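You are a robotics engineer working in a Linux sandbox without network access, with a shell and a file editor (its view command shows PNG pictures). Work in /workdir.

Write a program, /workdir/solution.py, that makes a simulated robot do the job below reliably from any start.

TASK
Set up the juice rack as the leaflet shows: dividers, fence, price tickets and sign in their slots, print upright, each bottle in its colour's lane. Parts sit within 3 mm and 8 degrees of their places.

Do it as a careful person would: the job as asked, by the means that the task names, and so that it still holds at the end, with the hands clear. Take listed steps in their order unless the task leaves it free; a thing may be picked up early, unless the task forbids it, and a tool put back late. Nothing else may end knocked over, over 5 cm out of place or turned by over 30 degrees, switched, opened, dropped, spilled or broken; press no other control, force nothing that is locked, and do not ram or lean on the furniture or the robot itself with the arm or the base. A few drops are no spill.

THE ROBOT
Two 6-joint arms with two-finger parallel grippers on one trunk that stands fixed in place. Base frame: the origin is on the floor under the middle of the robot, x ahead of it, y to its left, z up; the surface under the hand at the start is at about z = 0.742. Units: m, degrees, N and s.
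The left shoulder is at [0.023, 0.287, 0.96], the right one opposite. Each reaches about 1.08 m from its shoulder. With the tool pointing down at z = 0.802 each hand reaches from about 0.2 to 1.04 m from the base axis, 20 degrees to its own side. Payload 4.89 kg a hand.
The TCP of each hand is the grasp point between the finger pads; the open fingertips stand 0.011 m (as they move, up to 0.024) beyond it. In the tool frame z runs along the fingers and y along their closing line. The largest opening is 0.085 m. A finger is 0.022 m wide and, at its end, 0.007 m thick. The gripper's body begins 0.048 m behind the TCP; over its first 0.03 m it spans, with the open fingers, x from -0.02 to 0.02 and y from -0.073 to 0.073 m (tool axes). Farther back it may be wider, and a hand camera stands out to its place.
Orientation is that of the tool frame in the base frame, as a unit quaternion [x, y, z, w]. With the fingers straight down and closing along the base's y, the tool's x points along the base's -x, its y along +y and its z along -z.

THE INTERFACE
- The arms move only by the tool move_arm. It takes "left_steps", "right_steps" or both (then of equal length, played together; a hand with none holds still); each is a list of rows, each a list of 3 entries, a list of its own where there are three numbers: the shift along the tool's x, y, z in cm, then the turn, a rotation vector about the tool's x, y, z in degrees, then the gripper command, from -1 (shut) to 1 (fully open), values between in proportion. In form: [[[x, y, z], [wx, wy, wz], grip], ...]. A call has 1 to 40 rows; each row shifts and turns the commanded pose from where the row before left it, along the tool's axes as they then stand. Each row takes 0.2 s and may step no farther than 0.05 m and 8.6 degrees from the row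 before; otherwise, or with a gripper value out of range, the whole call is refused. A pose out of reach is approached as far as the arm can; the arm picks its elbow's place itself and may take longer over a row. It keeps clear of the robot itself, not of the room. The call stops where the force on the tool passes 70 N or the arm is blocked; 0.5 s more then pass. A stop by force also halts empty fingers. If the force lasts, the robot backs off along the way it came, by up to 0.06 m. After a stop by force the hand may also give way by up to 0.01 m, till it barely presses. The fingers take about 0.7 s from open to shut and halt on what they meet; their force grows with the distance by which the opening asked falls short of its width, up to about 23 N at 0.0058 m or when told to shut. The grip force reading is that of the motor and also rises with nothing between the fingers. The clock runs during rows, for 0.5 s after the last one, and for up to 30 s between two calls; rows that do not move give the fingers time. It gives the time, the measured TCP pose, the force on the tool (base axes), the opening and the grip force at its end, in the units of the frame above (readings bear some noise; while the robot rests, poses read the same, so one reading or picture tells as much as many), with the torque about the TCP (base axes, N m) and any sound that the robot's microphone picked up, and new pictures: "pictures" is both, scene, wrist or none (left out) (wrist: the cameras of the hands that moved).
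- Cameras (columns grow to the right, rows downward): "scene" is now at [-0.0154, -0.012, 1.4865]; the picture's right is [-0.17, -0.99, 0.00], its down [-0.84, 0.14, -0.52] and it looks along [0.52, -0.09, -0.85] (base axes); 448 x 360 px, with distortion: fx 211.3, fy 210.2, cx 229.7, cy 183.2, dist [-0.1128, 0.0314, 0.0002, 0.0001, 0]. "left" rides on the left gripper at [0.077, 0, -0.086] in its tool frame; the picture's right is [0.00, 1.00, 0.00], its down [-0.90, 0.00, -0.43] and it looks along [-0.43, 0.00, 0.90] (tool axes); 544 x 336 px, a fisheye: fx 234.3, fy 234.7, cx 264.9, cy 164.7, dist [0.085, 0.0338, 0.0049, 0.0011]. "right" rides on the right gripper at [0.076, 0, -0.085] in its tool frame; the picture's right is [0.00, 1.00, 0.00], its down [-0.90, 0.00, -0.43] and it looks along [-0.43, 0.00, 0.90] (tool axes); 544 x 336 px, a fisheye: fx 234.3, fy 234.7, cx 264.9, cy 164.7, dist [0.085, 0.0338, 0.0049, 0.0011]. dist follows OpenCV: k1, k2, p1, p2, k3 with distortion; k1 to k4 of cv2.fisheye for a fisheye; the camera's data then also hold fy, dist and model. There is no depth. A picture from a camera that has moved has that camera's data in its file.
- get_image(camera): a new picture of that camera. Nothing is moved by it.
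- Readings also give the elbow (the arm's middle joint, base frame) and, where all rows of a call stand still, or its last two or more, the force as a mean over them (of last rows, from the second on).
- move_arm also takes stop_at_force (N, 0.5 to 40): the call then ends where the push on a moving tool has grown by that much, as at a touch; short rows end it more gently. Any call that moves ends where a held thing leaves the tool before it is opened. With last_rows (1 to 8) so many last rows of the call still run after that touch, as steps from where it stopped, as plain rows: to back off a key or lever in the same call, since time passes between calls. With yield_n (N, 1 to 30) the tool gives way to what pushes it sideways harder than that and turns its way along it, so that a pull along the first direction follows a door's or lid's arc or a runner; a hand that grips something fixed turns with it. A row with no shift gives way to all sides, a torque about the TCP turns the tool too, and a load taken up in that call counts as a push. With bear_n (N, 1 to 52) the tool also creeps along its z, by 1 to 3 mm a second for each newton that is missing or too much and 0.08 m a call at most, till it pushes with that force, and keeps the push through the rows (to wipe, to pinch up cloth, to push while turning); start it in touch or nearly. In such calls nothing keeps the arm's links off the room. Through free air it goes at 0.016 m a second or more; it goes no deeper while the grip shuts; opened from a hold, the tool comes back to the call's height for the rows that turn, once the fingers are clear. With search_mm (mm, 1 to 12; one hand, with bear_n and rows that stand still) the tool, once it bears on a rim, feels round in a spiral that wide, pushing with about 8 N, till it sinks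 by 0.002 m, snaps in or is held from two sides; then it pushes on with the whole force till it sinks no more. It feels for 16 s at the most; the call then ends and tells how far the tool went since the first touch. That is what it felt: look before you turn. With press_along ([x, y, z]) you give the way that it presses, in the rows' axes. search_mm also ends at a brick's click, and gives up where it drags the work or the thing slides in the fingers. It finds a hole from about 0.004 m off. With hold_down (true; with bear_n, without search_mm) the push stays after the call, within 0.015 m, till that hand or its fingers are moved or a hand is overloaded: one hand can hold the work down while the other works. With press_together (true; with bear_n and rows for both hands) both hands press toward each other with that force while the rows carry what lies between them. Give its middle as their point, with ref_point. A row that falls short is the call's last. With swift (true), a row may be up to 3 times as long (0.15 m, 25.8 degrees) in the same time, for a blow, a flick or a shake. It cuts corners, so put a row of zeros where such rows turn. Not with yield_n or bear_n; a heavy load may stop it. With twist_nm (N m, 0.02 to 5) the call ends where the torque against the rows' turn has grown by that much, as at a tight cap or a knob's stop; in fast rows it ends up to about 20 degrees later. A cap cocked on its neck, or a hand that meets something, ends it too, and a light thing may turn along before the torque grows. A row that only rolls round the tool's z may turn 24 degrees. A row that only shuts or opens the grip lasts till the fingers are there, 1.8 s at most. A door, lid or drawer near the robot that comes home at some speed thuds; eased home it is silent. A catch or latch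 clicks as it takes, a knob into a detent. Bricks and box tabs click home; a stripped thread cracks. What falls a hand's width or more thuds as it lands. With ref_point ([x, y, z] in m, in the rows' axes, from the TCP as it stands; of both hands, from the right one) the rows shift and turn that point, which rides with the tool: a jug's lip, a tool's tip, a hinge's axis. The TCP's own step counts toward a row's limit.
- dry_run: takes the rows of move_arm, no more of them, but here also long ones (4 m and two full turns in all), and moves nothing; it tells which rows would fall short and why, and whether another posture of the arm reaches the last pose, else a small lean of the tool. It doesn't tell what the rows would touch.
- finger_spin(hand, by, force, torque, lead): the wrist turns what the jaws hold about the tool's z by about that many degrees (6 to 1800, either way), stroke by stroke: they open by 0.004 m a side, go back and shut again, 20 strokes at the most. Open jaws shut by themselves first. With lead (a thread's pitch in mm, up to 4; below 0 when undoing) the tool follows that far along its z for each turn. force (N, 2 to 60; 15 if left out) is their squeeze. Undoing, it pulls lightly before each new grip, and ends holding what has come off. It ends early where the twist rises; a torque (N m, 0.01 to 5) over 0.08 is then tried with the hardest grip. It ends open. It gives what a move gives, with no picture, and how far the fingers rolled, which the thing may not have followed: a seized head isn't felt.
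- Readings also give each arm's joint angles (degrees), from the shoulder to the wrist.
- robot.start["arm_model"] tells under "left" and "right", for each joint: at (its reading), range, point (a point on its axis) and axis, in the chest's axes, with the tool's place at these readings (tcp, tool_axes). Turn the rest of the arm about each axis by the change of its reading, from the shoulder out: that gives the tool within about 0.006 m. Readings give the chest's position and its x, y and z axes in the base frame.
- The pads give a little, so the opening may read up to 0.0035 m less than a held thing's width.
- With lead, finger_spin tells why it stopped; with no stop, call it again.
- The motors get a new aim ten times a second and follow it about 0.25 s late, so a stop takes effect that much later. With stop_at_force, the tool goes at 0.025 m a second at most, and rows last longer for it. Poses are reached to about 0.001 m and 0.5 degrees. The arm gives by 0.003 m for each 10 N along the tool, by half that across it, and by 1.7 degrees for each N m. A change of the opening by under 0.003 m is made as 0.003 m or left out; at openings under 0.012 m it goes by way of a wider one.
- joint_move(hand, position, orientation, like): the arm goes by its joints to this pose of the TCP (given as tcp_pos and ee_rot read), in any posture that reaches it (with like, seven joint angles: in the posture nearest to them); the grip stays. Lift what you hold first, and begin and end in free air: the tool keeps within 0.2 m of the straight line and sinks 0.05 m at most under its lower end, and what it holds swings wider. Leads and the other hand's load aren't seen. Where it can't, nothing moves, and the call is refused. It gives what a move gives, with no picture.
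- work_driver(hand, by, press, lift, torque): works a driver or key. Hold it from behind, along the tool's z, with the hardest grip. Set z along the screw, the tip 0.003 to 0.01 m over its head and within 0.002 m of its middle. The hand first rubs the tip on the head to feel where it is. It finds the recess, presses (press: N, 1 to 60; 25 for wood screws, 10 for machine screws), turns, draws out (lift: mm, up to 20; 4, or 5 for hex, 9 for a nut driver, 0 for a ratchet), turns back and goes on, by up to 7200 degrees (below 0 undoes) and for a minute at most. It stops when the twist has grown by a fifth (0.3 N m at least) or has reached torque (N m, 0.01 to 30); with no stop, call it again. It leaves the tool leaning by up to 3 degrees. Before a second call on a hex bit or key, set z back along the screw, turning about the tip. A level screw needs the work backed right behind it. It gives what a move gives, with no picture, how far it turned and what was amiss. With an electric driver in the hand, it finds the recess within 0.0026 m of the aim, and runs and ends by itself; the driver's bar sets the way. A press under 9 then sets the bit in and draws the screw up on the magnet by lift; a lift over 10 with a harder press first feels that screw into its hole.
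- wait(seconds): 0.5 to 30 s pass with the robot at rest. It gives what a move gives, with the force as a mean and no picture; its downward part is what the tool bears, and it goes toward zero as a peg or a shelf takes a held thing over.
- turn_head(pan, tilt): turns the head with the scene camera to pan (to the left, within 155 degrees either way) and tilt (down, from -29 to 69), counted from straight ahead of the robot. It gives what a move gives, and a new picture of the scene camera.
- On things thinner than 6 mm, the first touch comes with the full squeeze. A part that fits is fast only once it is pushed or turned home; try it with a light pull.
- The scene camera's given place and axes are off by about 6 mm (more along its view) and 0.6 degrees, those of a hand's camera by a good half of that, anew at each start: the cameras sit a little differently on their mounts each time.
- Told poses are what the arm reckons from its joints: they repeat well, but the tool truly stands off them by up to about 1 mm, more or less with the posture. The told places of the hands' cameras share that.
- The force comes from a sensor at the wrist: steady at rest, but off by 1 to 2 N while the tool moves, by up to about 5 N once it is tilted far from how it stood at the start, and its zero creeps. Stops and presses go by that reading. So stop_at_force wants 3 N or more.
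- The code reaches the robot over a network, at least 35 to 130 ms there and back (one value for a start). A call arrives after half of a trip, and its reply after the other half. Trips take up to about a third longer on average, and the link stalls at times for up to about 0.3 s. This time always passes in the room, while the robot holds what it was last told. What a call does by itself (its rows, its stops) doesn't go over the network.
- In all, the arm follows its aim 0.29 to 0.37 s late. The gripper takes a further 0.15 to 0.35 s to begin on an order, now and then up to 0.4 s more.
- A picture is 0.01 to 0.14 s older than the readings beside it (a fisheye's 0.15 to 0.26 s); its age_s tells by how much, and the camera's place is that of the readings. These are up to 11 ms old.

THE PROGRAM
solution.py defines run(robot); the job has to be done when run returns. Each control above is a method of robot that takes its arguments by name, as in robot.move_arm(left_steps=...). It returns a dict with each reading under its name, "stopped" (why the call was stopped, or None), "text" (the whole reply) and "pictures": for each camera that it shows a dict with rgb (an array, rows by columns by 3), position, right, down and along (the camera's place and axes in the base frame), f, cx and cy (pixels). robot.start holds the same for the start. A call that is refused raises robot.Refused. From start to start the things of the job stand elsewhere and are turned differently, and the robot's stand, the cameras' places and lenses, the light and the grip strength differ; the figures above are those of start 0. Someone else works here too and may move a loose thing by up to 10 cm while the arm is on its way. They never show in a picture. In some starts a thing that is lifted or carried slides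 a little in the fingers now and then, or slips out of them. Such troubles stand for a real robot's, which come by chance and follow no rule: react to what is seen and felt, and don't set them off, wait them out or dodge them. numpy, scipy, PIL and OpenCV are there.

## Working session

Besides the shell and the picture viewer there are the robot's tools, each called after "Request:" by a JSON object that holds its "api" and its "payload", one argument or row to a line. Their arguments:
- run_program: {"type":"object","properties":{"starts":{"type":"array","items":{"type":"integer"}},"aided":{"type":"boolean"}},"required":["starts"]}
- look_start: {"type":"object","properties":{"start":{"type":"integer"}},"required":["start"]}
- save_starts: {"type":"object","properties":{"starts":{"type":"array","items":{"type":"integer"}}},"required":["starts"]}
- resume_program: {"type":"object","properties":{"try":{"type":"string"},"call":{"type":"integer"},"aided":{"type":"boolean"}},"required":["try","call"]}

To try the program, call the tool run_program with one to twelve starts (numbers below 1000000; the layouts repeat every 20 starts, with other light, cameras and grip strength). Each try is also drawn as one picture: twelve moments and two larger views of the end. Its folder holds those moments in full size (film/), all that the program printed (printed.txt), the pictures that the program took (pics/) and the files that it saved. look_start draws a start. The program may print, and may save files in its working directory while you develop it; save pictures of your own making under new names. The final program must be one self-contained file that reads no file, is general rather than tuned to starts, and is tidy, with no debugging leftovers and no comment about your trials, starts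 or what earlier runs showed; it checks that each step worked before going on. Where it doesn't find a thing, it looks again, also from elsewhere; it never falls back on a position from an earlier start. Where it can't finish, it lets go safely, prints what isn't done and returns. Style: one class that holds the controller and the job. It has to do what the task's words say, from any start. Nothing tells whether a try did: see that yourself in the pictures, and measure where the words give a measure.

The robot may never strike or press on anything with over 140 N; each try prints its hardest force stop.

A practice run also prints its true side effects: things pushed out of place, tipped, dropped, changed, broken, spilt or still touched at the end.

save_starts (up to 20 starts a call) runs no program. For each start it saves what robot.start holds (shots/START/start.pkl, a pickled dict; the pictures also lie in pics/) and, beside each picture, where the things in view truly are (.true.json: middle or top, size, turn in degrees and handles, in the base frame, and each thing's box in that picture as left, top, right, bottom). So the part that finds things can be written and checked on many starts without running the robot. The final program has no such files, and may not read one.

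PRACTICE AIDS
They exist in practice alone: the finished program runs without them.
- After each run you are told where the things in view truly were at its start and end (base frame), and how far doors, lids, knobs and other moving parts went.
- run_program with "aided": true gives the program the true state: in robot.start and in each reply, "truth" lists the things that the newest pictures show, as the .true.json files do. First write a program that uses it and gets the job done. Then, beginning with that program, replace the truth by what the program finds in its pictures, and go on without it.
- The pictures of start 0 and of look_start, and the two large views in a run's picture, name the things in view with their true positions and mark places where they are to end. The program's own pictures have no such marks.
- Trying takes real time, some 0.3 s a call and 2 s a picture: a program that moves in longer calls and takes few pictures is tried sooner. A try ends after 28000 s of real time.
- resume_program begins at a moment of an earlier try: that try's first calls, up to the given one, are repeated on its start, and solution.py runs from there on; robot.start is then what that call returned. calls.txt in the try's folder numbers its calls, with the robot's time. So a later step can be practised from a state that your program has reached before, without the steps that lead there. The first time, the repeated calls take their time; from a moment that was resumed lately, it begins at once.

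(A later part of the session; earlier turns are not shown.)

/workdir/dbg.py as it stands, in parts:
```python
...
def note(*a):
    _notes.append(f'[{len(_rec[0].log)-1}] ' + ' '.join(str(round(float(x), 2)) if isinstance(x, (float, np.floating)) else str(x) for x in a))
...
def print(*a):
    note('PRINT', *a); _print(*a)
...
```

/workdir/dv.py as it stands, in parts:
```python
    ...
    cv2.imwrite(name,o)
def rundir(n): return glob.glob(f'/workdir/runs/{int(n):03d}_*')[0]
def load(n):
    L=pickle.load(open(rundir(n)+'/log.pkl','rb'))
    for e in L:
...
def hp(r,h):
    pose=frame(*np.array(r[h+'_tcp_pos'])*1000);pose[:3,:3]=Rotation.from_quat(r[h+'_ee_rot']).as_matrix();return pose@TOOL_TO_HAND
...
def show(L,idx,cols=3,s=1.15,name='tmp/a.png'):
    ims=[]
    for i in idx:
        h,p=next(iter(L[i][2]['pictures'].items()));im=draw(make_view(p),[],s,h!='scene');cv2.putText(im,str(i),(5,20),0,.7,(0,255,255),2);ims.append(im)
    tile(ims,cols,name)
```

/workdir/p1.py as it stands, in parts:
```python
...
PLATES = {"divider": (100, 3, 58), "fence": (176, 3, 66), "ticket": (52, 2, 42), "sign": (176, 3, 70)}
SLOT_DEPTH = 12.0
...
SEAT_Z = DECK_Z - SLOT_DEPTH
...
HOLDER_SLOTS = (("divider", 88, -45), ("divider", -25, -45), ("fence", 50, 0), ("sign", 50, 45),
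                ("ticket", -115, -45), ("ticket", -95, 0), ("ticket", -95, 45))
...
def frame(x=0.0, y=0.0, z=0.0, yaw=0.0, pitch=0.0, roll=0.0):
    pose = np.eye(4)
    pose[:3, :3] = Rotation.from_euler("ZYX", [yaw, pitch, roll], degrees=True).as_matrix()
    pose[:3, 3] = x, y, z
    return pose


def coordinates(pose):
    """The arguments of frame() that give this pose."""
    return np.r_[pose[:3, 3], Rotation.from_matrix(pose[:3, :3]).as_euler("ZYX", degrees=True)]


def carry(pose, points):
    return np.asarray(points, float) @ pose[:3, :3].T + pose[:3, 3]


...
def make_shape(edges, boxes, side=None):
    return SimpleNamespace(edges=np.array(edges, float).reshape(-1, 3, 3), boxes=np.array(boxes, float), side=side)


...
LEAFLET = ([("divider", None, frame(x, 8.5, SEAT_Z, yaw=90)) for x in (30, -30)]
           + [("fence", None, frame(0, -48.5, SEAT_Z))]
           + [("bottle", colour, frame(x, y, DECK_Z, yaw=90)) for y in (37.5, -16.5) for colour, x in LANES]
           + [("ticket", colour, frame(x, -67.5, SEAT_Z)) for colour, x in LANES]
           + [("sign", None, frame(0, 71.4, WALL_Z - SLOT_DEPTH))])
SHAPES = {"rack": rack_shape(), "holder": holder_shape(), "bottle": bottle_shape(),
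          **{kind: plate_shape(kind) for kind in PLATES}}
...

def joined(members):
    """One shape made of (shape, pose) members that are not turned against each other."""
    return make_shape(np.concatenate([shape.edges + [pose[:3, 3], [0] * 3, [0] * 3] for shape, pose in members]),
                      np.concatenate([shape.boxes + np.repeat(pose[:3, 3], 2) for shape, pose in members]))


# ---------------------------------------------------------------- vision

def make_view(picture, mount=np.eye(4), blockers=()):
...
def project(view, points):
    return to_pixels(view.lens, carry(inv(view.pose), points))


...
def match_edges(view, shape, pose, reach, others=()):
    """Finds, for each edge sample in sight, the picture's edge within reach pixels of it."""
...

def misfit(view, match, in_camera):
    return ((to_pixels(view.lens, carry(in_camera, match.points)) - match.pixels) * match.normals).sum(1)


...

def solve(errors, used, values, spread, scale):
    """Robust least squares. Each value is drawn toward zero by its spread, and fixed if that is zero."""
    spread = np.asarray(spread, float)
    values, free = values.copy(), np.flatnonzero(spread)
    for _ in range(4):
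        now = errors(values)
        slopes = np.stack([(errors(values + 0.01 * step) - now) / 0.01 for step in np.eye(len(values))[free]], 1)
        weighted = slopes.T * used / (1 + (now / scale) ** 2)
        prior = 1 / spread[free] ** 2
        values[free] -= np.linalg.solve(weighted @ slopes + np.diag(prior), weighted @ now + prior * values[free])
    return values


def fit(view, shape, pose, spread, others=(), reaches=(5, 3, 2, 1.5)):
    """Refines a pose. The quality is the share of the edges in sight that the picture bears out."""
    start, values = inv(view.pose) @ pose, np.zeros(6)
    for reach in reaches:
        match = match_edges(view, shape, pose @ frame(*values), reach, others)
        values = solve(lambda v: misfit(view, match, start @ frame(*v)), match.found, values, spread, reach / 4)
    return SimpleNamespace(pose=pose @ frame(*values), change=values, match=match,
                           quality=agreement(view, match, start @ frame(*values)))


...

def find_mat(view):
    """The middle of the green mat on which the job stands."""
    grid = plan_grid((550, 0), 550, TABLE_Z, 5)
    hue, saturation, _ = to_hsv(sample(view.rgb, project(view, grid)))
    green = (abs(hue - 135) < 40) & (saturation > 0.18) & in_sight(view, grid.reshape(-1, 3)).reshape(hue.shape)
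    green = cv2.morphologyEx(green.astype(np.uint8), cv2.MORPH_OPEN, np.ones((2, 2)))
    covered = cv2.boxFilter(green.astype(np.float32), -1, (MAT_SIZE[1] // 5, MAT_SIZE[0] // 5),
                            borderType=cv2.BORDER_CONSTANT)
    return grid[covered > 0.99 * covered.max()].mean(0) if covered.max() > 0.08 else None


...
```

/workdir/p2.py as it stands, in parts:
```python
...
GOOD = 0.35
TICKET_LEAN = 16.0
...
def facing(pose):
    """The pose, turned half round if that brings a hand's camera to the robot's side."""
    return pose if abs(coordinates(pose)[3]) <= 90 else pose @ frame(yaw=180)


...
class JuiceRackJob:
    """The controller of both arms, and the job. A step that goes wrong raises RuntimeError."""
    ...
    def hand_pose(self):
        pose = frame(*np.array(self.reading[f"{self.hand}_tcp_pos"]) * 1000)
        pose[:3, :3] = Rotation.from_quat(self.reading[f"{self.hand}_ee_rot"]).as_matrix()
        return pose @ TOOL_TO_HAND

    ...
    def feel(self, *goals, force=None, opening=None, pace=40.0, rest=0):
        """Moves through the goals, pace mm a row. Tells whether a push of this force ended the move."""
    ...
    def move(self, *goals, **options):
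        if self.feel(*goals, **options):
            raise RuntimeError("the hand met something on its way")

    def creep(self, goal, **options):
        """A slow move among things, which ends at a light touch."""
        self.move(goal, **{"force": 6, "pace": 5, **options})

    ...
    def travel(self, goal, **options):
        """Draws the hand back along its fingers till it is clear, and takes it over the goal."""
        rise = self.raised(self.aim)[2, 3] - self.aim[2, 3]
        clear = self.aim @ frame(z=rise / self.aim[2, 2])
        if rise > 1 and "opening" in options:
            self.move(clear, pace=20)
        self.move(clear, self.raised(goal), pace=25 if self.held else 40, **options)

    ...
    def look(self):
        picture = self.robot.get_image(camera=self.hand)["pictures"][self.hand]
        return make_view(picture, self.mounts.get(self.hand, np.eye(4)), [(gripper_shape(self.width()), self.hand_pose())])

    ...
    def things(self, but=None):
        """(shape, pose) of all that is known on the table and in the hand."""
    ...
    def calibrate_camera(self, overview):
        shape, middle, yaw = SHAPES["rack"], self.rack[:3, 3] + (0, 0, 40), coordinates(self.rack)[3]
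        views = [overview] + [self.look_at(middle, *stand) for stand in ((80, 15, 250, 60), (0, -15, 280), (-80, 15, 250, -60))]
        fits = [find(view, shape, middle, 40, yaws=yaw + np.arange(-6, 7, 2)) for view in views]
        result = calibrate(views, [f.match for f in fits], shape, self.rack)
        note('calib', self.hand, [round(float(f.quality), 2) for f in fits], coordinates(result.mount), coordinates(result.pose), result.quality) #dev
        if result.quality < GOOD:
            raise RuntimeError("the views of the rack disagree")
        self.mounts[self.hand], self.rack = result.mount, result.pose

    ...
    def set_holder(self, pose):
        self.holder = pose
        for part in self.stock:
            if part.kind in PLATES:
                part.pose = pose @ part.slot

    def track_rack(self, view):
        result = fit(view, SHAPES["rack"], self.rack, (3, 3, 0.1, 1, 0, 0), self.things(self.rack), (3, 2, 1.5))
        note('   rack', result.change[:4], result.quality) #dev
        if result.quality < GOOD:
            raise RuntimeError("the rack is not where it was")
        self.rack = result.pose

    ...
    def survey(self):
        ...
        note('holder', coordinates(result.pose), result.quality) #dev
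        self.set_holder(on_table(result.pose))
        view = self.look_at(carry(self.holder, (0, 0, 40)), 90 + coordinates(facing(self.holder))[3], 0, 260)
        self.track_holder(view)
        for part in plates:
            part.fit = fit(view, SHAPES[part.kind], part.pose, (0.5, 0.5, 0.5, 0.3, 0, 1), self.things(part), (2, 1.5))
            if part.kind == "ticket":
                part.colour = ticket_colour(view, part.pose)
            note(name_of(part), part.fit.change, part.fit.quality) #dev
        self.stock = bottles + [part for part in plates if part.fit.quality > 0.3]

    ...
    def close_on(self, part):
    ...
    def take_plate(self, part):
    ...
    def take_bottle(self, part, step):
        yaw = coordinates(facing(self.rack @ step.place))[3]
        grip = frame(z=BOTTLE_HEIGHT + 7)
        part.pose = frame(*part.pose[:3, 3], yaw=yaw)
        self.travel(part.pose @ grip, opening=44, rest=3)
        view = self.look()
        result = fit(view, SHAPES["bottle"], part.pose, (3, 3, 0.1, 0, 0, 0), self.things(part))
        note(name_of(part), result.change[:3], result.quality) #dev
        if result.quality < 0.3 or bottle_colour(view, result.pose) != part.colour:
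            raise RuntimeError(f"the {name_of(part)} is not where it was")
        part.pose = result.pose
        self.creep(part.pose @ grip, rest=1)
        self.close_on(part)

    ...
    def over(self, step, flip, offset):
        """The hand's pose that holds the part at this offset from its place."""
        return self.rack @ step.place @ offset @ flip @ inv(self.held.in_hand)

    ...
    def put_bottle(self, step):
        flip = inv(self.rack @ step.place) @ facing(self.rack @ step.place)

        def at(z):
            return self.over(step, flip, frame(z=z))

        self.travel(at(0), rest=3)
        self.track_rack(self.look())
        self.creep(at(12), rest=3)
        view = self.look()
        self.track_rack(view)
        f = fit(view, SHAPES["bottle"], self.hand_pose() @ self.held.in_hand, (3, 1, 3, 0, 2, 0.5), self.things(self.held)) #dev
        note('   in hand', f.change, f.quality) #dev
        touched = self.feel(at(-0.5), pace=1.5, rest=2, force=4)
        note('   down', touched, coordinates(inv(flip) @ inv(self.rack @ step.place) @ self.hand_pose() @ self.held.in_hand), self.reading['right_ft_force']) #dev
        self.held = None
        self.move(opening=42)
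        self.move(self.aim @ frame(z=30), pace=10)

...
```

```bash
cd /workdir; python - <<'E'
s=open('dv.py').read()
s=s.replace('''def rundir(n): return glob.glob(f'/workdir/runs/{int(n):03d}_*')[0]
def load(n):
    L=pickle.load(open(rundir(n)+'/log.pkl','rb'))''','''def rundir(n,s=None): return glob.glob(f'/workdir/runs/{int(n):03d}_'+('*' if s is None else f'start{s}'))[0]
def load(n,s=None):
    L=pickle.load(open(rundir(n,s)+'/log.pkl','rb'))''')
s+='''
def state(L,i): return SimpleNamespace(**pickle.loads(L[i][3]))
def inhand(L,a=1,b=10000):
    r=L[0][2]
    for i,e in list(enumerate(L))[a:b]:
        if 'time' not in e[2]: continue
        r=e[2];st=state(L,i)
        if not st.held: continue
        h=st.hand;H=hp(r,h);k=st.held.kind;ht=PLATES[k][2] if k in PLATES else 115
        exp=carry(H@st.held.in_hand,(0,0,ht/2))
        T=[t for t in r.get('truth',[]) if k in t['name']]
        if not T: print(i,k,'no truth');continue
        t=min(T,key=lambda t:norm(np.array(t['centre'])*1000-exp))
        d=(np.array(t['centre'])*1000-exp)@H[:3,:3]
        print(i,r['time'],k,'z',round(H[2,3],1),'off',d.round(1),'tilt',t.get('tilt'),t['foot_top_z'],'w',round(r[h+'_grip_width']*1000,1),'F',r[h+'_ft_force'],(r['stopped'] or '')[:50])
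'''
open('dv.py','w').write(s)
E
python -c "
from dv import *
for s in (0,7):
    L=load(6,s); inhand(L)
print(L[24][2]['text'][-700:])
L=load(6,0); show(L,[17,20,22,50,53,55],cols=2,s=1.6)
"
```

```text
18 41.5 divider z 825.2 off [ 0.4 -0.3  0.1] tilt 0 [0.766, 0.824] w 2.7 F [0.1, 0.0, -0.5] 
19 46.2 divider z 951.6 off [-0.5 -0.6  0.6] tilt 0 [0.892, 0.951] w 2.7 F [0.3, 0.4, 0.2] 
21 52.5 divider z 831.4 off [-0.2 -0.3 -0.2] tilt 0 [0.772, 0.831] w 2.7 F [0.3, 0.4, -0.1] 
23 54.1 divider z 820.7 off [-0.2 -0.5  0.5] tilt 0 [0.762, 0.82] w 2.7 F [-0.2, -0.3, 0.2] 
24 56.2 divider z 815.5 off [-0.4 -1.1 -0.3] tilt 0 [0.756, 0.815] w 2.7 F [0.6, 0.5, 1.0] stopped in row 8 (left hand): the force on the too
25 60.4 divider z 997.5 off [-0.5 -0.5  0.5] tilt 15 [0.933, 1.015] w 2.7 F [0.2, -0.8, 0.4] 
27 64.6 divider z 951.5 off [ 0.  -0.7 -0.2] tilt 0 [0.892, 0.951] w 2.7 F [-0.1, 0.3, 0.3] 
29 70.8 divider z 831.5 off [-0.6 -0.3  0.8] tilt 0 [0.772, 0.831] w 2.7 F [0.5, -0.1, 0.2] 
31 72.5 divider z 820.6 off [-0.5 -0.5  0.7] tilt 0 [0.761, 0.82] w 2.7 F [0.4, 0.1, 0.6] 
32 74.7 divider z 814.8 off [-0.5 -0.6  0.5] tilt 1 [0.756, 0.815] w 2.7 F [0.3, 0.7, 0.5] stopped in row 8 (left hand): the force on the too
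33 78.8 divider z 997.9 off [ 0.  -0.2  1.2] tilt 16 [0.933, 1.016] w 2.7 F [0.3, -0.9, -0.2] 
35 82.7 divider z 951.5 off [-0.7 -1.   0.9] tilt 1 [0.892, 0.951] w 2.7 F [0.2, 0.3, 0.2] 
37 89.0 divider z 831.5 off [-0.1 -0.4  0.9] tilt 1 [0.772, 0.831] w 2.7 F [0.8, 0.6, 0.7] 
39 90.6 divider z 821.0 off [-0.4 -0.3  0.3] tilt 1 [0.762, 0.821] w 2.7 F [0.1, 0.5, 0.3] 
40 94.3 divider z 806.4 off [-0.1 -0.4 -0. ] tilt 0 [0.747, 0.806] w 2.7 F [0.3, 0.3, 3.0] 
51 112.4 divider z 825.8 off [ 0.1 -0.6 -0.1] tilt 0 [0.766, 0.824] w 2.7 F [0.3, -0.2, 0.2] 
52 117.2 divider z 952.3 off [-1.2 -0.9 -4.6] tilt 2 [0.886, 0.948] w 2.7 F [0.6, 0.3, -0.1] 
54 123.5 divider z 832.7 off [-1.2 -0.4 -5. ] tilt 2 [0.766, 0.828] w 2.7 F [0.2, -0.1, 0.4] 
56 125.1 divider z 821.0 off [-1.1 -0.9 -5.3] tilt 2 [0.755, 0.816] w 2.7 F [0.2, -0.1, -0.1] 
57 126.4 divider z 820.7 off [-1.2 -0.6 -5. ] tilt 2 [0.754, 0.816] w 2.7 F [0.2, 0.3, 1.1] stopped in row 4 (left hand): the force on the too
58 130.3 divider z 998.1 off [-0.9 -0.6 -5.4] tilt 17 [0.92, 1.005] w 2.7 F [0.2, -0.4, -0.3] 
60 134.2 divider z 951.3 off [-1.  -0.7 -4.6] tilt 2 [0.885, 0.946] w 2.7 F [0.5, 0.0, 0.1] 
62 140.4 divider z 831.1 off [-0.8 -1.2 -5.4] tilt 2 [0.765, 0.826] w 2.7 F [0.5, -0.5, 0.2] 
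64 142.1 divider z 821.2 off [-1.4 -1.1 -5.5] tilt 2 [0.755, 0.816] w 2.7 F [-0.3, 0.0, 1.3] 
65 143.2 divider z 821.2 off [-1.4 -1.  -5.5] tilt 2 [0.755, 0.816] w 2.7 F [0.3, -0.1, 1.6] stopped in row 3 (left hand): the force on the too
66 147.2 divider z 997.1 off [-1.  -1.  -5.5] tilt 17 [0.919, 1.004] w 2.7 F [0.4, -0.6, 0.1] 
68 151.1 divider z 950.9 off [-1.6 -0.9 -5.2] tilt 2 [0.884, 0.946] w 2.7 F [0.3, 0.6, 0.0] 
70 157.4 divider z 831.8 off [-1.3 -0.6 -5.1] tilt 2 [0.765, 0.827] w 2.7 F [0.0, -0.4, 0.0] 
72 159.1 divider z 820.9 off [-1.4 -0.9 -5.2] tilt 2 [0.754, 0.816] w 2.7 F [1.4, 0.5, 0.4] 
73 160.2 divider z 820.8 off [-1.4 -0.6 -5.1] tilt 2 [0.754, 0.816] w 2.7 F [0.7, 0.3, 1.3] stopped in row 3 (left hand): the force on the too
74 164.2 divider z 997.4 off [-0.8 -0.6 -4.7] tilt 17 [0.92, 1.004] w 2.7 F [-0.2, -0.6, 0.4] 
76 168.2 divider z 951.5 off [-0.6 -0.9 -4.8] tilt 2 [0.885, 0.946] w 2.7 F [0.2, -0.2, 0.2] 
78 174.5 divider z 831.5 off [-1.3 -0.7 -4.8] tilt 2 [0.765, 0.826] w 2.7 F [0.1, 0.1, 0.4] 
80 176.2 divider z 821.3 off [-1.2 -0.7 -5.6] tilt 2 [0.755, 0.816] w 2.7 F [0.5, -0.2, 0.6] 
81 177.4 divider z 821.1 off [-1.2 -0.5 -5.4] tilt 2 [0.755, 0.816] w 2.7 F [0.2, 0.0, 1.0] stopped in row 3 (left hand): the force on the too
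82 182.8 divider z 988.2 off [-0.4 -0.  -4.4] tilt 17 [0.91, 0.995] w 2.7 F [-0.5, -0.2, -0.2] 
84 185.4 divider z 988.1 off [-0.8  0.  -5.4] tilt 17 [0.91, 0.995] w 2.7 F [-0.2, 0.0, 0.2] 
86 190.2 divider z 1030.5 off [  84.3 -311.7 -224.1] tilt 0 [0.747, 0.805] w 85.2 F [0.2, -0.1, 0.1] 
18 42.0 divider z 824.8 off [-0.9 -0.3  0.3] tilt 0 [0.766, 0.824] w 2.7 F [0.4, -0.1, -0.5] 
19 46.2 divider z 950.5 off [-1.2 -0.6 -0.4] tilt 0 [0.891, 0.949] w 2.7 F [1.2, -0.1, 0.0] 
21 52.6 divider z 830.8 off [-1.6 -0.2  0.3] tilt 0 [0.771, 0.83] w 2.7 F [0.4, 0.1, 0.3] 
23 54.4 divider z 820.0 off [-0.9 -0.2  0.1] tilt 0 [0.761, 0.819] w 2.7 F [0.5, 0.0, 0.0] 
24 56.1 divider z 816.3 off [-0.9 -0.2 -0.2] tilt 0 [0.757, 0.815] w 2.7 F [0.7, -0.6, 0.3] stopped in row 6 (left hand): the force on the too
25 60.9 divider z 997.1 off [-0.9 -0.4 -2.5] tilt 14 [0.925, 1.006] w 2.7 F [0.7, -0.8, -0.4] 
27 65.8 divider z 951.2 off [-0.5 -0.1 -3.1] tilt 1 [0.889, 0.948] w 2.7 F [0.7, 0.7, -0.3] 
29 72.4 divider z 831.5 off [-0.9 -0.1 -3.4] tilt 1 [0.769, 0.828] w 2.7 F [0.5, -0.5, 0.1] 
31 74.2 divider z 820.4 off [-0.1  0.6 -3.3] tilt 1 [0.758, 0.817] w 2.7 F [1.0, 0.4, 0.4] 
32 77.5 divider z 809.5 off [-0.4  0.4 -2.4] tilt 1 [0.747, 0.806] w 2.7 F [0.8, 0.0, 1.4] stopped in row 13 (left hand): the force on the to
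33 82.3 divider z 998.0 off [-0.2  0.4 -3.2] tilt 14 [0.926, 1.006] w 2.7 F [0.7, -0.6, -0.8] 
35 87.4 divider z 950.9 off [-0.2 -0.1 -2.8] tilt 1 [0.888, 0.948] w 2.7 F [0.7, 0.1, -0.5] 
37 93.8 divider z 831.1 off [-0.8 -0.1 -3. ] tilt 1 [0.768, 0.828] w 2.7 F [0.3, 0.0, -0.3] 
39 95.7 divider z 820.4 off [-1.  -0.  -3.3] tilt 1 [0.757, 0.818] w 2.7 F [0.2, -0.5, -0.5] 
40 98.8 divider z 809.9 off [-0.1  0.3 -2.8] tilt 1 [0.747, 0.807] w 2.7 F [0.8, 0.4, 0.5] stopped in row 12 (left hand): the force on the to
41 103.6 divider z 996.0 off [-0.5  0.1 -3.3] tilt 14 [0.924, 1.005] w 2.7 F [1.2, -0.4, -1.0] 
43 108.5 divider z 950.9 off [-0.8 -0.3 -2.8] tilt 1 [0.888, 0.948] w 2.7 F [0.3, -0.6, -0.4] 
45 114.8 divider z 830.6 off [-0.8  0.  -2.5] tilt 1 [0.768, 0.828] w 2.7 F [0.4, 0.3, -0.6] 
47 116.7 divider z 819.7 off [-0.8  0.1 -2.6] tilt 1 [0.757, 0.817] w 2.7 F [1.1, 0.2, 0.8] 
48 120.0 divider z 810.0 off [-0.2  0.1 -2.9] tilt 1 [0.747, 0.807] w 2.7 F [1.1, 0.2, 0.4] stopped in row 14 (left hand): the force on the to
49 125.4 divider z 987.7 off [-0.2 -0.4 -2.9] tilt 14 [0.916, 0.996] w 2.7 F [0.6, -0.3, 0.1] 
51 128.2 divider z 987.0 off [-0.3  0.2 -3.2] tilt 13 [0.915, 0.995] w 2.7 F [-0.3, 0.4, -0.1] 
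53 133.1 divider z 1032.3 off [ -73.5 -213.  -227. ] tilt 0 [0.746, 0.804] w 85.3 F [1.0, -1.2, 0.0] 
1.6, 90.1, 35.1]
left_elbow: [0.246, 0.289, 1.3191]
right_tcp_pos: [0.6369, -0.2954, 1.0474]
right_ee_rot: [-0.001, 1.0, 0.0, 0.0]
right_ft_force: [0.3, 0.0, -0.2]
right_moment: [0.0, 0.06, 0.01]
right_grip_width: 0.0853
right_grasp_force: 0.0
right_joint angles: [-0.9, 12.5, 0.0, 90.1, 102.6, 90.0, -1.0]
right_elbow: [0.152, -0.414, 1.375]
left joints allow a turn about the tool's z of: [210.0, -140.0]
chest position: [0.0001, 0.0001, 0.9599]
chest axes: [[1.0, 0.0, 0.0], [0.0, 1.0, 0.0], [0.0, 0.0, 1.0]]
head pan, tilt: [0.6, 56.7]
stopped in row 6 (left hand): the force on the tool changed by as much as was asked; the commanded pose now lies on the row's line, as far along as the tool got
```

View /workdir/tmp/a.png

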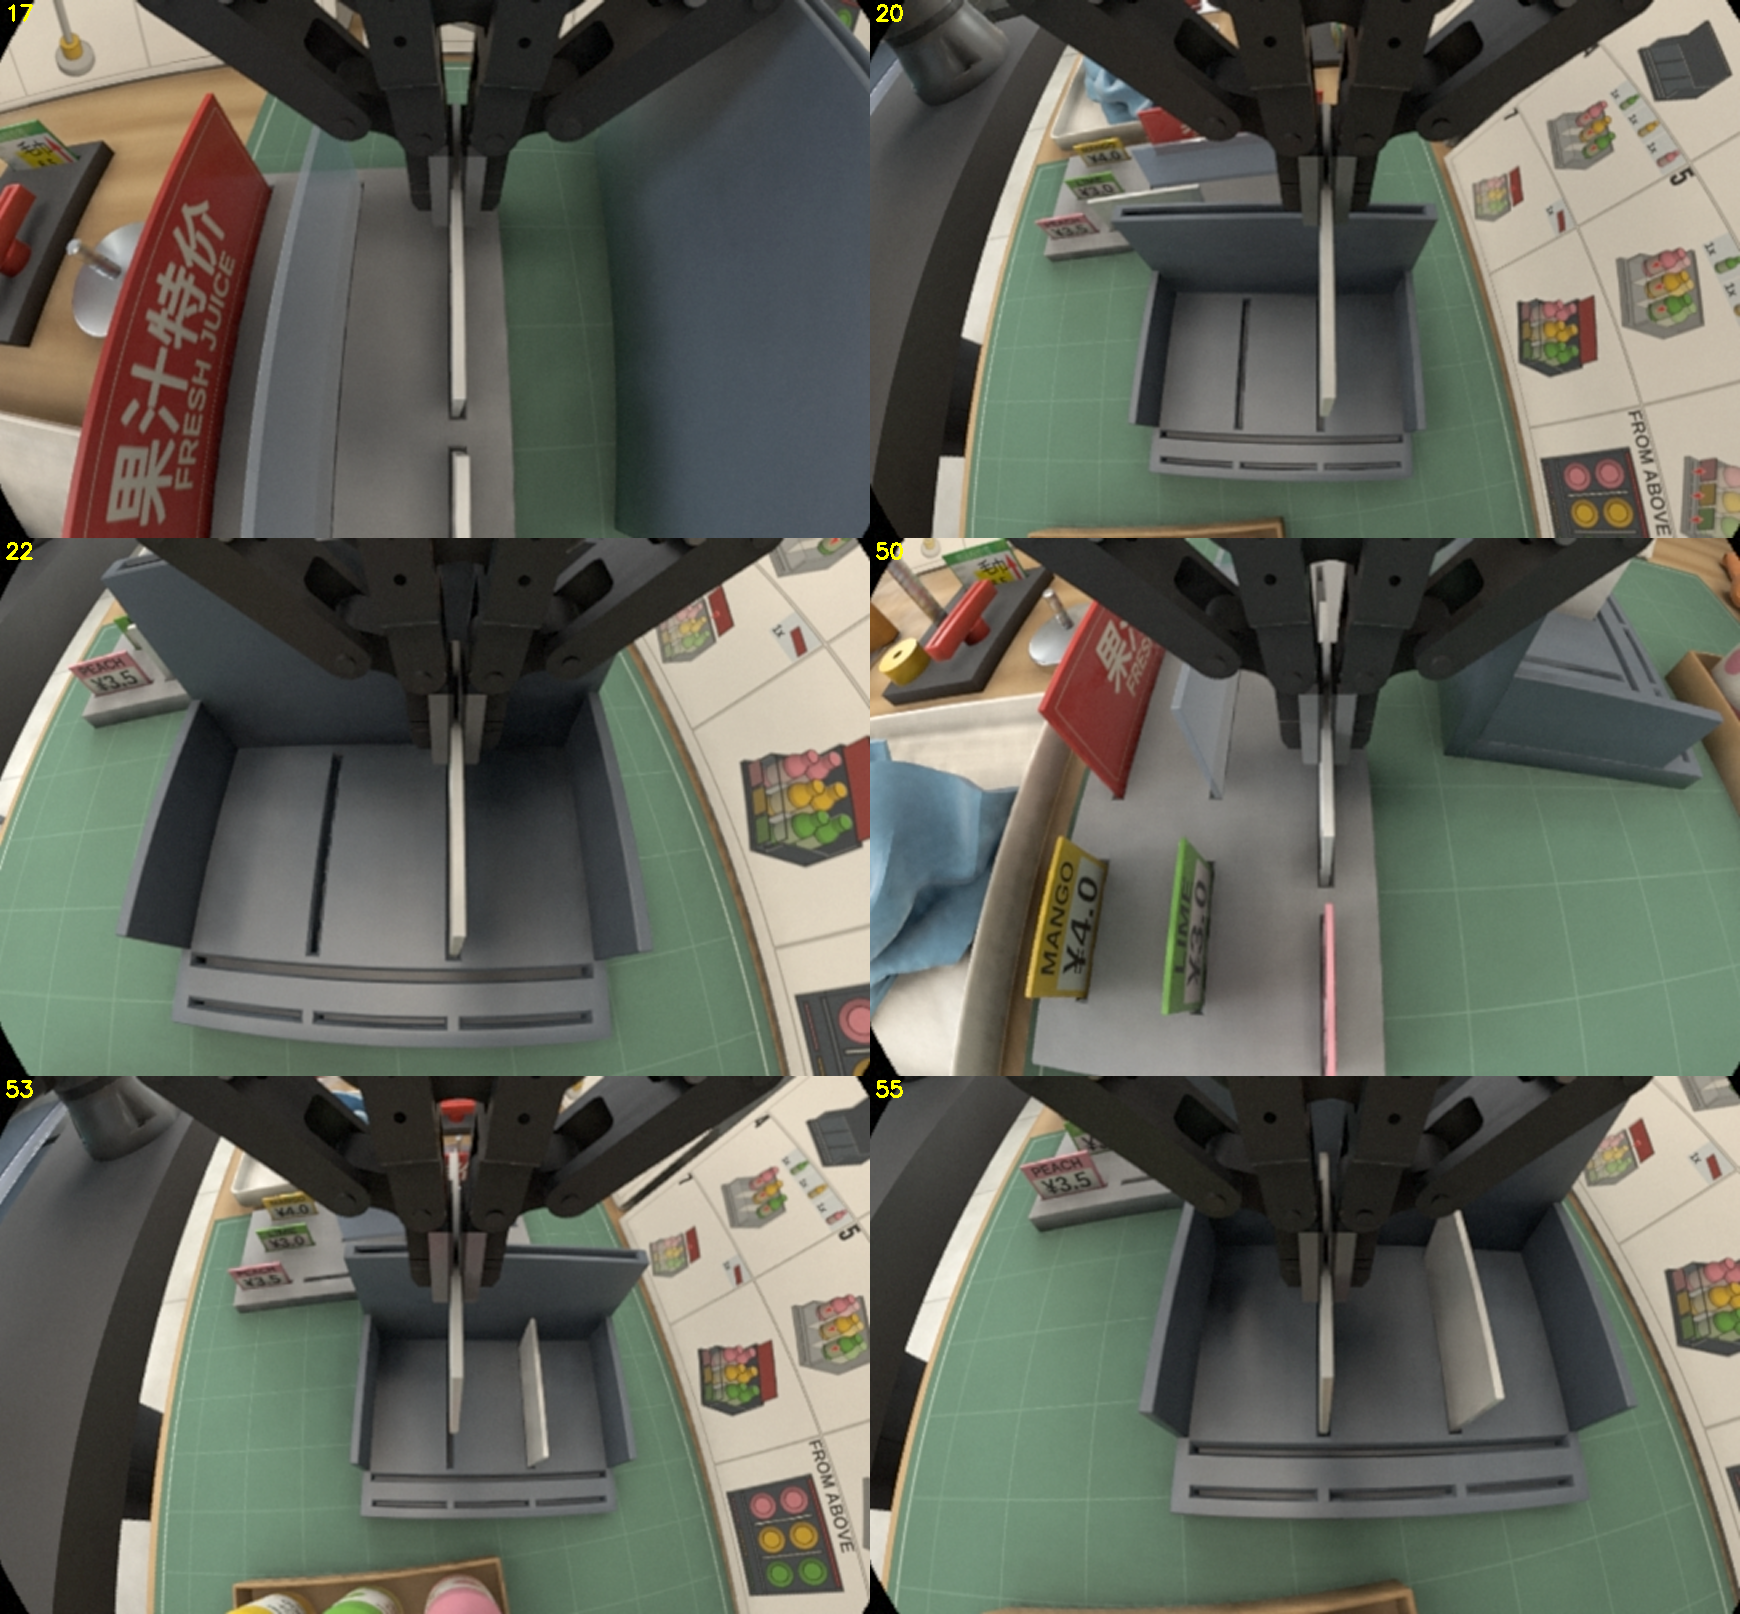

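```bash
cd /workdir; cat > res.py <<'E'
"usage: res.py run start call script.py  -> builds solution.py that resumes with the job's state and runs script(job)"
import sys,base64
from dv import *
n,s,c,script=sys.argv[1:5]
L=pickle.load(open(rundir(n,s)+'/log.pkl','rb'));c=int(c)
k=c+1 if L[c+1][0]=='get_image' else c
src=''.join(open(f).read() for f in ('p1.py','p2.py','dbg.py'))
src+=f"\n_STATE={base64.b64encode(L[k][3])!r}\n"+open(script).read()+'''
def _resume(self):
    import base64
    vars(self).update(_pk.loads(base64.b64decode(_STATE)))
    if abs(coordinates(inv(self.aim) @ self.hand_pose())).max() > 1.5: self.aim = self.hand_pose()
    script(self)
_job_run = JuiceRackJob.run
JuiceRackJob.run = _resume
'''
open('solution.py','w').write(src);print(os.path.basename(rundir(n,s)),c,L[c][0])
E
cat > e1.py <<'E'
def script(self):
    step = SimpleNamespace(kind='divider', colour=None, place=LEAFLET[1][2])
    flip = inv(self.rack @ step.place) @ facing(self.rack @ step.place)
    at = lambda depth, x=0, y=0: self.over(step, flip, frame(x, y, SLOT_DEPTH - depth))
    def rep(tag):
        r = self.reading
        T = [(t['name'][:9], t['centre'], t['tilt'], t['foot_top_z']) for t in r['truth'] if 'rack' in t['name'][5:] or ('divider' in t['name'] and t['centre'][0] < 0.5)]
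        note(tag, coordinates(inv(at(0)) @ self.hand_pose()), r.get('left_mean force', r['left_ft_force']), r['left_moment'], T, '|', [l for l in r['text'].split('\n') if not l.startswith(('left', 'right', 'time', 'chest', 'head'))])
    self.feel(at(-6), pace=3, force=4, rest=4); rep('above')
    self.feel(at(12), pace=1.2, force=10); rep('push10')
    self.feel(rest=4); rep('rest')
    self.feel(self.aim @ frame(z=-1.5), pace=.5, rest=4); rep('press')
    self.look()
    a = self.aim.copy()
    for x in (1.5, 3, 4.5):
        self.feel(a @ frame(x), pace=.5, rest=4); rep(f'x{x}')
    self.feel(self.aim @ frame(z=-10), pace=1.2, force=6); rep('push6')
    a = self.aim.copy()
    for y in (1, 2, 3, 0, -2, 0):
        self.feel(a @ frame(0, y), pace=.5, rest=4); rep(f'y{y}')
    for x in (2, 4, 0, -4, -8):
        self.feel(a @ frame(x), pace=.5, rest=4); rep(f'x{x}')
    self.feel(self.aim @ frame(z=25), pace=5, rest=3); rep('up')
    self.track_rack(self.look())
    self.feel(at(12, -3, 1), at(12, -3, 1), pace=1.2, force=4) if 0 else None
    self.feel(at(-14, -3, 1), pace=3); self.feel(at(12, -3, 1), pace=1.2, force=4); rep('touch')
    self.reading = self.robot.move_arm(left_steps=[[[0, 0, 0], [0, 0, 0], -1]] * 3, bear_n=8, search_mm=6); rep('search')
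    self.aim = self.hand_pose(); held = self.held
    self.held = None; self.move(opening=14, rest=4); self.held = held; rep('open')
    self.look()
E
python res.py 6 0 54 e1.py; sed -n 53,56p runs/006_start0/calls.txt
```

```text
006_start0 54 move_arm
53 117.2 s get_image
54 123.5 s move_arm
55 123.5 s get_image
56 125.1 s move_arm
```

Request:
{"api": "resume_program", "payload": {
  "try": "006_start0",
  "call": 54,
  "aided": true
}}

```text
start 0: the program ran to its end; ended at 196 s after 27 calls; force stops 0; side effects: none; picture: runs/007_start0/film.png
truly, at the start (base frame, m): grey juice rack middle [0.497, -0.022, 0.804], turned -6.0 degrees; red sign middle [0.469, 0.215, 0.781], turned 0.0 degrees; clear fence middle [0.469, 0.17, 0.779], turned 0.0 degrees; white divider middle [0.507, 0.125, 0.775], turned 0.0 degrees; white divider middle [0.394, 0.125, 0.775], turned 0.0 degrees; pink price ticket middle [0.304, 0.125, 0.767], turned 0.0 degrees; yellow price ticket middle [0.324, 0.215, 0.767], turned 0.0 degrees; green price ticket middle [0.324, 0.17, 0.767], turned 0.0 degrees; pink juice bottle middle [0.458, -0.16, 0.803], turned -105.0 degrees; pink juice bottle middle [0.335, -0.23, 0.803], turned -96.0 degrees; yellow juice bottle middle [0.398, -0.228, 0.803], turned -88.0 degrees; yellow juice bottle middle [0.332, -0.164, 0.803], turned -62.0 degrees; green juice bottle middle [0.461, -0.225, 0.803], turned -71.0 degrees; green juice bottle middle [0.395, -0.162, 0.803], turned -79.0 degrees; grey parts holder middle [0.419, 0.17, 0.75], turned -90.0 degrees; silver foot middle [0.514, 0.295, 0.761], turned 90.0 degrees
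truly, at the end (base frame, m): grey juice rack middle [0.497, -0.022, 0.804], turned -6.0 degrees; red sign middle [0.469, 0.215, 0.781], turned 0.0 degrees; clear fence middle [0.469, 0.17, 0.779], turned 0.0 degrees; white divider middle [0.528, -0.016, 0.776], turned 84.0 degrees; white divider middle [0.467, -0.02, 0.782], turned 83.0 degrees; pink price ticket middle [0.304, 0.125, 0.767], turned 0.0 degrees; yellow price ticket middle [0.324, 0.215, 0.767], turned 0.0 degrees; green price ticket middle [0.324, 0.17, 0.767], turned 0.0 degrees; pink juice bottle middle [0.458, -0.16, 0.803], turned -105.0 degrees; pink juice bottle middle [0.335, -0.23, 0.803], turned -96.0 degrees; yellow juice bottle middle [0.398, -0.228, 0.803], turned -88.0 degrees; yellow juice bottle middle [0.332, -0.164, 0.803], turned -62.0 degrees; green juice bottle middle [0.461, -0.225, 0.803], turned -71.0 degrees; green juice bottle middle [0.395, -0.162, 0.803], turned -79.0 degrees; bottle tray middle [0.396, -0.195, 0.756], turned -88.0 degrees; grey parts holder middle [0.419, 0.17, 0.75], turned -90.0 degrees
real 107
```

```bash
cd /workdir; cat runs/007*/notes.txt
```

```text
[1] above [-0.36  0.39  6.33  0.15  0.2  -0.18] [0.18, 0.07, 0.18] [0.02, 0.07, 0.01] [('grey juic', [0.497, -0.022, 0.804], 0, [0.742, 0.867]), ('white div', [0.468, -0.011, 0.788], 2, [0.757, 0.819])] | []
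[2] STOP stopped in row 11 (left hand): the force on the tool changed by as much as was asked; the commanded pose now l
[2] push10 [ 0.88  0.23  0.53  0.15  0.11 -0.26] [0.2, 0.2, 0.2] [-0.03, 0.02, 0.0] [('grey juic', [0.497, -0.022, 0.804], 0, [0.742, 0.867]), ('white div', [0.469, -0.011, 0.783], 5, [0.749, 0.816])] | ["stopped in row 11 (left hand): the force on the tool changed by as much as was asked; the commanded pose now lies on the row's line, as far along as the tool got"]
[3] rest [-0.26  0.5   0.63  0.15  0.11 -0.26] [0.14, 0.15, 0.1] [-0.06, -0.02, 0.0] [('grey juic', [0.497, -0.022, 0.804], 0, [0.742, 0.867]), ('white div', [0.468, -0.012, 0.783], 5, [0.749, 0.816])] | []
[4] press [-0.25  0.4   0.23  0.15  0.19 -0.34] [0.19, 0.63, 1.86] [-0.13, 0.06, 0.0] [('grey juic', [0.497, -0.022, 0.804], 0, [0.742, 0.867]), ('white div', [0.468, -0.012, 0.782], 5, [0.749, 0.816])] | []
[6] x1.5 [ 0.87  0.33 -0.27  0.15  0.28 -0.27] [0.07, -0.61, 2.71] [-0.13, 0.1, 0.0] [('grey juic', [0.497, -0.022, 0.804], 0, [0.742, 0.867]), ('white div', [0.469, -0.011, 0.782], 6, [0.749, 0.816])] | []
[7] x3 [ 3.49  0.32 -0.76  0.15  0.11 -0.26] [0.16, -0.52, 2.24] [-0.01, 0.01, 0.0] [('grey juic', [0.497, -0.022, 0.804], 0, [0.742, 0.867]), ('white div', [0.469, -0.008, 0.781], 5, [0.748, 0.815])] | []
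[8] x4.5 [ 4.53  0.04 -0.86  0.15  0.11 -0.26] [0.18, -0.06, 0.1] [0.0, 0.04, 0.0] [('grey juic', [0.497, -0.022, 0.804], 0, [0.742, 0.867]), ('white div', [0.469, -0.007, 0.781], 5, [0.748, 0.815])] | []
[9] STOP stopped in row 6 (left hand): the force on the tool changed by as much as was asked; the commanded pose now li
[9] push6 [ 3.61  0.14 -2.76 -0.02 -0.13 -0.32] [-0.1, -0.5, 0.3] [-0.07, 0.02, 0.01] [('grey juic', [0.497, -0.022, 0.804], 0, [0.742, 0.867]), ('white div', [0.469, -0.008, 0.78], 4, [0.747, 0.812])] | ["stopped in row 6 (left hand): the force on the tool changed by as much as was asked; the commanded pose now lies on the row's line, as far along as the tool got"]
[10] y1 [ 3.62  0.94 -2.76  0.15 -0.22 -0.4 ] [0.52, -0.32, 0.23] [-0.06, 0.03, -0.02] [('grey juic', [0.497, -0.022, 0.804], 0, [0.742, 0.867]), ('white div', [0.468, -0.007, 0.78], 4, [0.747, 0.812])] | []
[11] y2 [ 3.86  1.47 -2.46 -0.02  0.03 -0.33] [2.68, -0.47, 0.13] [-0.09, -0.12, -0.01] [('grey juic', [0.497, -0.022, 0.804], 0, [0.742, 0.867]), ('white div', [0.468, -0.007, 0.78], 5, [0.747, 0.813])] | []
[12] y3 [ 3.98  2.19 -2.36 -0.02  0.02 -0.49] [4.32, -0.86, -0.21] [-0.11, -0.14, -0.02] [('grey juic', [0.497, -0.022, 0.804], 0, [0.742, 0.867]), ('white div', [0.468, -0.007, 0.78], 5, [0.747, 0.813])] | []
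[13] y0 [ 4.    0.28 -2.46 -0.02 -0.03  0.08] [0.28, 0.34, 0.17] [-0.08, 0.03, 0.0] [('grey juic', [0.497, -0.022, 0.804], 0, [0.742, 0.867]), ('white div', [0.469, -0.007, 0.78], 4, [0.747, 0.813])] | []
[14] y-2 [ 4.03 -0.92 -2.36 -0.01  0.06  0.15] [-1.92, -1.15, 0.41] [-0.1, 0.14, -0.01] [('grey juic', [0.497, -0.022, 0.804], 0, [0.742, 0.867]), ('white div', [0.47, -0.007, 0.78], 5, [0.747, 0.813])] | []
[15] y0 [ 3.65  0.65 -2.46 -0.01 -0.3  -0.31] [0.34, -0.59, 0.32] [-0.08, 0.05, 0.0] [('grey juic', [0.497, -0.022, 0.804], 0, [0.742, 0.867]), ('white div', [0.469, -0.008, 0.78], 4, [0.747, 0.813])] | []
[16] x2 [ 4.27  0.51 -1.96 -0.02  0.19 -0.34] [-0.07, -4.67, 0.52] [-0.29, 0.09, 0.0] [('grey juic', [0.497, -0.022, 0.804], 0, [0.742, 0.867]), ('white div', [0.469, -0.007, 0.78], 5, [0.747, 0.814])] | []
[17] x4 [ 5.86  0.69 -0.96 -0.18  0.51 -0.36] [-0.79, -8.69, 2.99] [-0.35, 0.12, 0.01] [('grey juic', [0.497, -0.022, 0.804], 0, [0.742, 0.867]), ('white div', [0.469, -0.006, 0.781], 6, [0.747, 0.816])] | []
[18] x0 [ 4.91  0.18 -1.66 -0.01 -0.3  -0.31] [-0.53, -3.38, 4.27] [0.04, 0.07, 0.02] [('grey juic', [0.497, -0.022, 0.804], 0, [0.742, 0.867]), ('white div', [0.469, -0.007, 0.781], 6, [0.747, 0.815])] | []
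[19] x-4 [ 3.19  0.29 -2.86  0.06 -1.27 -0.26] [1.25, 5.42, 1.54] [0.27, 0.0, 0.01] [('grey juic', [0.497, -0.022, 0.804], 0, [0.742, 0.867]), ('white div', [0.469, -0.008, 0.78], 4, [0.747, 0.812])] | []
[20] x-8 [-1.31  0.08 -3.77  0.06 -1.18 -0.18] [0.82, 8.17, 2.23] [0.3, -0.05, 0.0] [('grey juic', [0.497, -0.022, 0.804], 0, [0.742, 0.867]), ('white div', [0.469, -0.01, 0.779], 1, [0.75, 0.809])] | []
[21] up [-4.12  0.47 21.92 -0.01 -0.37 -0.23] [0.2, 0.24, -0.39] [-0.01, 0.05, -0.01] [('grey juic', [0.497, -0.022, 0.804], 0, [0.742, 0.867]), ('white div', [0.468, -0.013, 0.805], 2, [0.774, 0.836])] | []
[22]    rack [-0.28  0.05  0.07  0.03] 0.56
[24] STOP stopped in row 11 (left hand): the force on the tool changed by as much as was asked; the commanded pose now l
[24] touch [-3.32  0.18  4.96  0.12  0.2  -0.18] [0.3, 0.4, 1.1] [-0.07, 0.01, 0.0] [('grey juic', [0.497, -0.022, 0.804], 0, [0.742, 0.867]), ('white div', [0.468, -0.013, 0.788], 1, [0.758, 0.818])] | ["stopped in row 11 (left hand): the force on the tool changed by as much as was asked; the commanded pose now lies on the row's line, as far along as the tool got"]
[25] search [-8.52  3.62 -2.05  0.27  1.36 -1.3 ] [0.16, 0.45, 7.61] [0.01, -0.37, -0.17] [('grey juic', [0.497, -0.022, 0.804], 0, [0.742, 0.867]), ('white div', [0.465, -0.02, 0.782], 8, [0.747, 0.817])] | ['the left tool went since the first touch: [-0.0034, -0.0048, -0.0065]']
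[26] open [-8.62  2.7  -2.25  0.1   1.49 -1.79] [0.64, -0.06, 0.0] [0.01, 0.06, 0.0] [('grey juic', [0.497, -0.022, 0.804], 0, [0.742, 0.867]), ('white div', [0.467, -0.02, 0.782], 7, [0.747, 0.817])] | []
```

```bash
cd /workdir; python - <<'E'
s=open('p1.py').read()
a=s.index('def misfit(');b=s.index('def solve(')
s=s[:a]+'''def misfit(views, matches, pose):
    """How many pixels each edge sample lies from the edge that it was matched with."""
    return np.concatenate([((project(view, carry(pose, match.points)) - match.pixels) * match.normals).sum(1)
                           for view, match in zip(views, matches)])


def judged(views, matches, pose):
    """A pose with the share of its edges that the views bear out: in all, and in the worst direction."""
    errors = misfit(views, matches, pose)
    agreed = np.concatenate([match.found for match in matches]) & (abs(errors) < 0.7)
    slopes = np.stack([misfit(views, matches, pose @ frame(*step)) - errors for step in np.eye(3)], 1)
    shares = np.linalg.solve(slopes.T @ slopes + 0.1 * np.eye(3), slopes[agreed].T @ slopes[agreed])
    return SimpleNamespace(pose=pose, matches=matches, share=agreed.sum() / (len(agreed) + 3),
                           quality=np.linalg.eigvals(shares).real.min())


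'''+s[b:]
a=s.index('def fit(');b=s.index('def find_mat(')
s=s[:a]+'''def fit(views, shape, pose, spread, others=(), reaches=(5, 3, 2, 1.5)):
    """Refines a pose, whose coordinates may be off by about the spread."""
    values = np.zeros(6)
    for reach in reaches:
        matches = [match_edges(view, shape, pose @ frame(*values), reach, others) for view in views]
        found = np.concatenate([match.found for match in matches])
        values = solve(lambda v: misfit(views, matches, pose @ frame(*v)), found, values, spread, reach / 4)
    return judged(views, matches, pose @ frame(*values))


def calibrate(views, matches, shape, pose):
    """Finds how a hand's camera truly sits on its mount, from several views of one shape."""
    def errors(v):
        for view in views:
            view.pose = view.told @ frame(*v[:6])
        return misfit(views, matches, pose @ frame(*v[6:]))

    values = np.zeros(10)
    for reach in (12, 3, 2, 1.5):
        found = np.concatenate([match.found for match in matches])
        values = solve(errors, found, values, (3, 3, 5, 0.3, 0.3, 0.3, 20, 20, 0.1, 5), reach / 4)
        errors(values)
        matches = [match_edges(view, shape, pose @ frame(*values[6:]), min(reach, 3)) for view in views]
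    pose = pose @ frame(*values[6:])
    quality = min(judged([view], [match], pose).quality for view, match in zip(views, matches))
    return SimpleNamespace(mount=frame(*values[:6]), pose=pose, quality=quality)


'''+s[b:]
s=s.replace('fit(view, ','fit([view], ')
a=s.index('def joined(');b=s.index('# ---------------------------------------------------------------- vision')
s=s[:a]+'''def joined(members):
    """One shape made of (shape, pose) members that are hardly turned against each other."""
    edges = [shape.edges @ pose[:3, :3].T + [pose[:3, 3], [0] * 3, [0] * 3] for shape, pose in members]
    boxes = [shape.boxes + np.repeat(pose[:3, 3], 2) for shape, pose in members]
    return make_shape(np.concatenate(edges), np.concatenate(boxes))


'''+s[b:]
s+='''

def find_in_slot(views, kind, seat, others):
    """The best fit of a plate that is seated, stands on the slot's mouth, or has one end on its rim."""
    half = PLATES[kind][0] / 2
    steepest = np.degrees(SLOT_DEPTH / (2 * half))
    guesses = [frame(z=z) for z in (0, SLOT_DEPTH / 2, SLOT_DEPTH - 1)]
    guesses += [frame(end * (half - shift), pitch=end * part * steepest) @ frame(-end * half)
                for end in (-1, 1) for part, shift in ((0.5, 0), (0.9, 1), (1, 5), (1, 10))]
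    fits = [fit(views, SHAPES[kind], seat @ guess, (2, 0.5, 2, 0.3, 1, 2), others, (4, 2, 1.5)) for guess in guesses]
    return max(fits, key=lambda result: result.share)
'''
open('p1.py','w').write(s)
s=open('p2.py').read()
s=s.replace('fit(view, ','fit([view], ').replace('[f.match for f in fits]','[f.matches[0] for f in fits]')
s=s.replace("result.change[:4], result.quality) #dev\n        if result.quality < GOOD","coordinates(inv(self.rack) @ result.pose)[:4], result.quality) #dev\n        if result.quality < GOOD")
s=s.replace("result.change[:4]","coordinates(inv(self.holder) @ result.pose)[:4]").replace("part.fit.change, part.fit.quality","part.fit.share").replace("part.fit.quality > 0.3","part.fit.share > 0.3")
s=s.replace("result.change[:3]","coordinates(inv(part.pose) @ result.pose)[:3]").replace("f.change, f.quality","coordinates(inv(self.hand_pose() @ self.held.in_hand) @ f.pose), f.quality")
open('p2.py','w').write(s)
E
cat > e2.py <<'E'
def script(self):
    def truth(part, pose):
        ht = PLATES[part.kind][2]; exp = carry(pose, (0, 0, ht / 2))
        T = [t for t in self.reading['truth'] if part.kind in t['name']]
        if not T: return None
        t = min(T, key=lambda t: norm(np.array(t['centre']) * 1000 - exp))
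        return ((np.array(t['centre']) * 1000 - exp) @ pose[:3, :3]).round(1), t['tilt'], t['foot_top_z']
    self.stock = [SimpleNamespace(kind=kind, colour=None, slot=frame(x, y, SEAT_Z)) for kind, x, y in HOLDER_SLOTS]
    self.set_holder(self.holder)
    for kind, index, trials in (('fence', 2, [(1, 0), (0, 0.9), (-1.2, -0.7), (3, 0), (0, 0)]), ('ticket', 10, [(0, 0), (1, 0.7), (0, -0.8), (3, 0), (0, 0)])):
        part = next(p for p in self.stock if p.kind == kind)
        step = SimpleNamespace(kind=kind, colour=None, place=LEAFLET[index][2])
        self.take_plate(part)
        lean = TICKET_LEAN if kind == 'ticket' else 0
        height = PLATES[kind][2]
        flip = inv(self.rack @ step.place) @ facing(self.rack @ step.place)
        for k, (x, y) in enumerate(trials):
            at = lambda depth: self.rack @ step.place @ frame(x, y, SLOT_DEPTH - depth, roll=lean) @ flip @ inv(part.in_hand)
            def rep(tag):
                r = self.reading
                note('     ', tag, coordinates(inv(self.rack @ step.place) @ self.hand_pose() @ part.in_hand), r['left_ft_force'], truth(part, self.rack @ step.place))
            note(kind, x, y)
            if k == 0:
                self.travel(at(0), rest=3)
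            self.move(at(-14), rest=3, pace=12)
            self.track_rack(self.look())
            self.creep(at(-6), pace=3); rep('above')
            self.feel(at(4 if lean else 13), pace=1.2, rest=2, force=4 if lean else 12); rep('pushed')
            self.held = None
            if lean:
                back = self.rack[:3, 1]
                self.move(opening=12); rep('open')
                self.move(frame(*back * 10) @ self.aim, pace=1.5, rest=1); rep('shift')
                views = [self.look()]
                self.move(frame(*back * -1) @ self.aim @ frame(z=25), pace=6)
            else:
                self.move(opening=14, rest=5); rep('open')
                views = [self.look()]
            self.travel(self.rack @ step.place @ frame(40, -130) @ flip, rest=3, opening=60)
            views.append(self.look())
            f = find_in_slot(views, kind, self.rack @ step.place, self.things())
            note('      seen', coordinates(inv(self.rack @ step.place @ frame(z=height / 2)) @ f.pose @ frame(z=height / 2)), f.share, truth(part, self.rack @ step.place))
            if k == len(trials) - 1: break
            part.pose = f.pose
            grip = self.rack @ step.place @ frame(*carry(inv(self.rack @ step.place) @ f.pose, (0, 0, height - (7 if lean else 11))), roll=lean) @ frame(z=17 if lean else 13) @ flip
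            self.travel(grip @ frame(z=100), opening=14)
            self.move(grip @ frame(z=30), pace=15); self.creep(grip)
            self.close_on(part)
            self.move(frame(z=25) @ self.aim, pace=5); rep('lifted')
        self.placed.append(step)
E
python res.py 6 0 9 e2.py
```

```text
006_start0 9 move_arm
```

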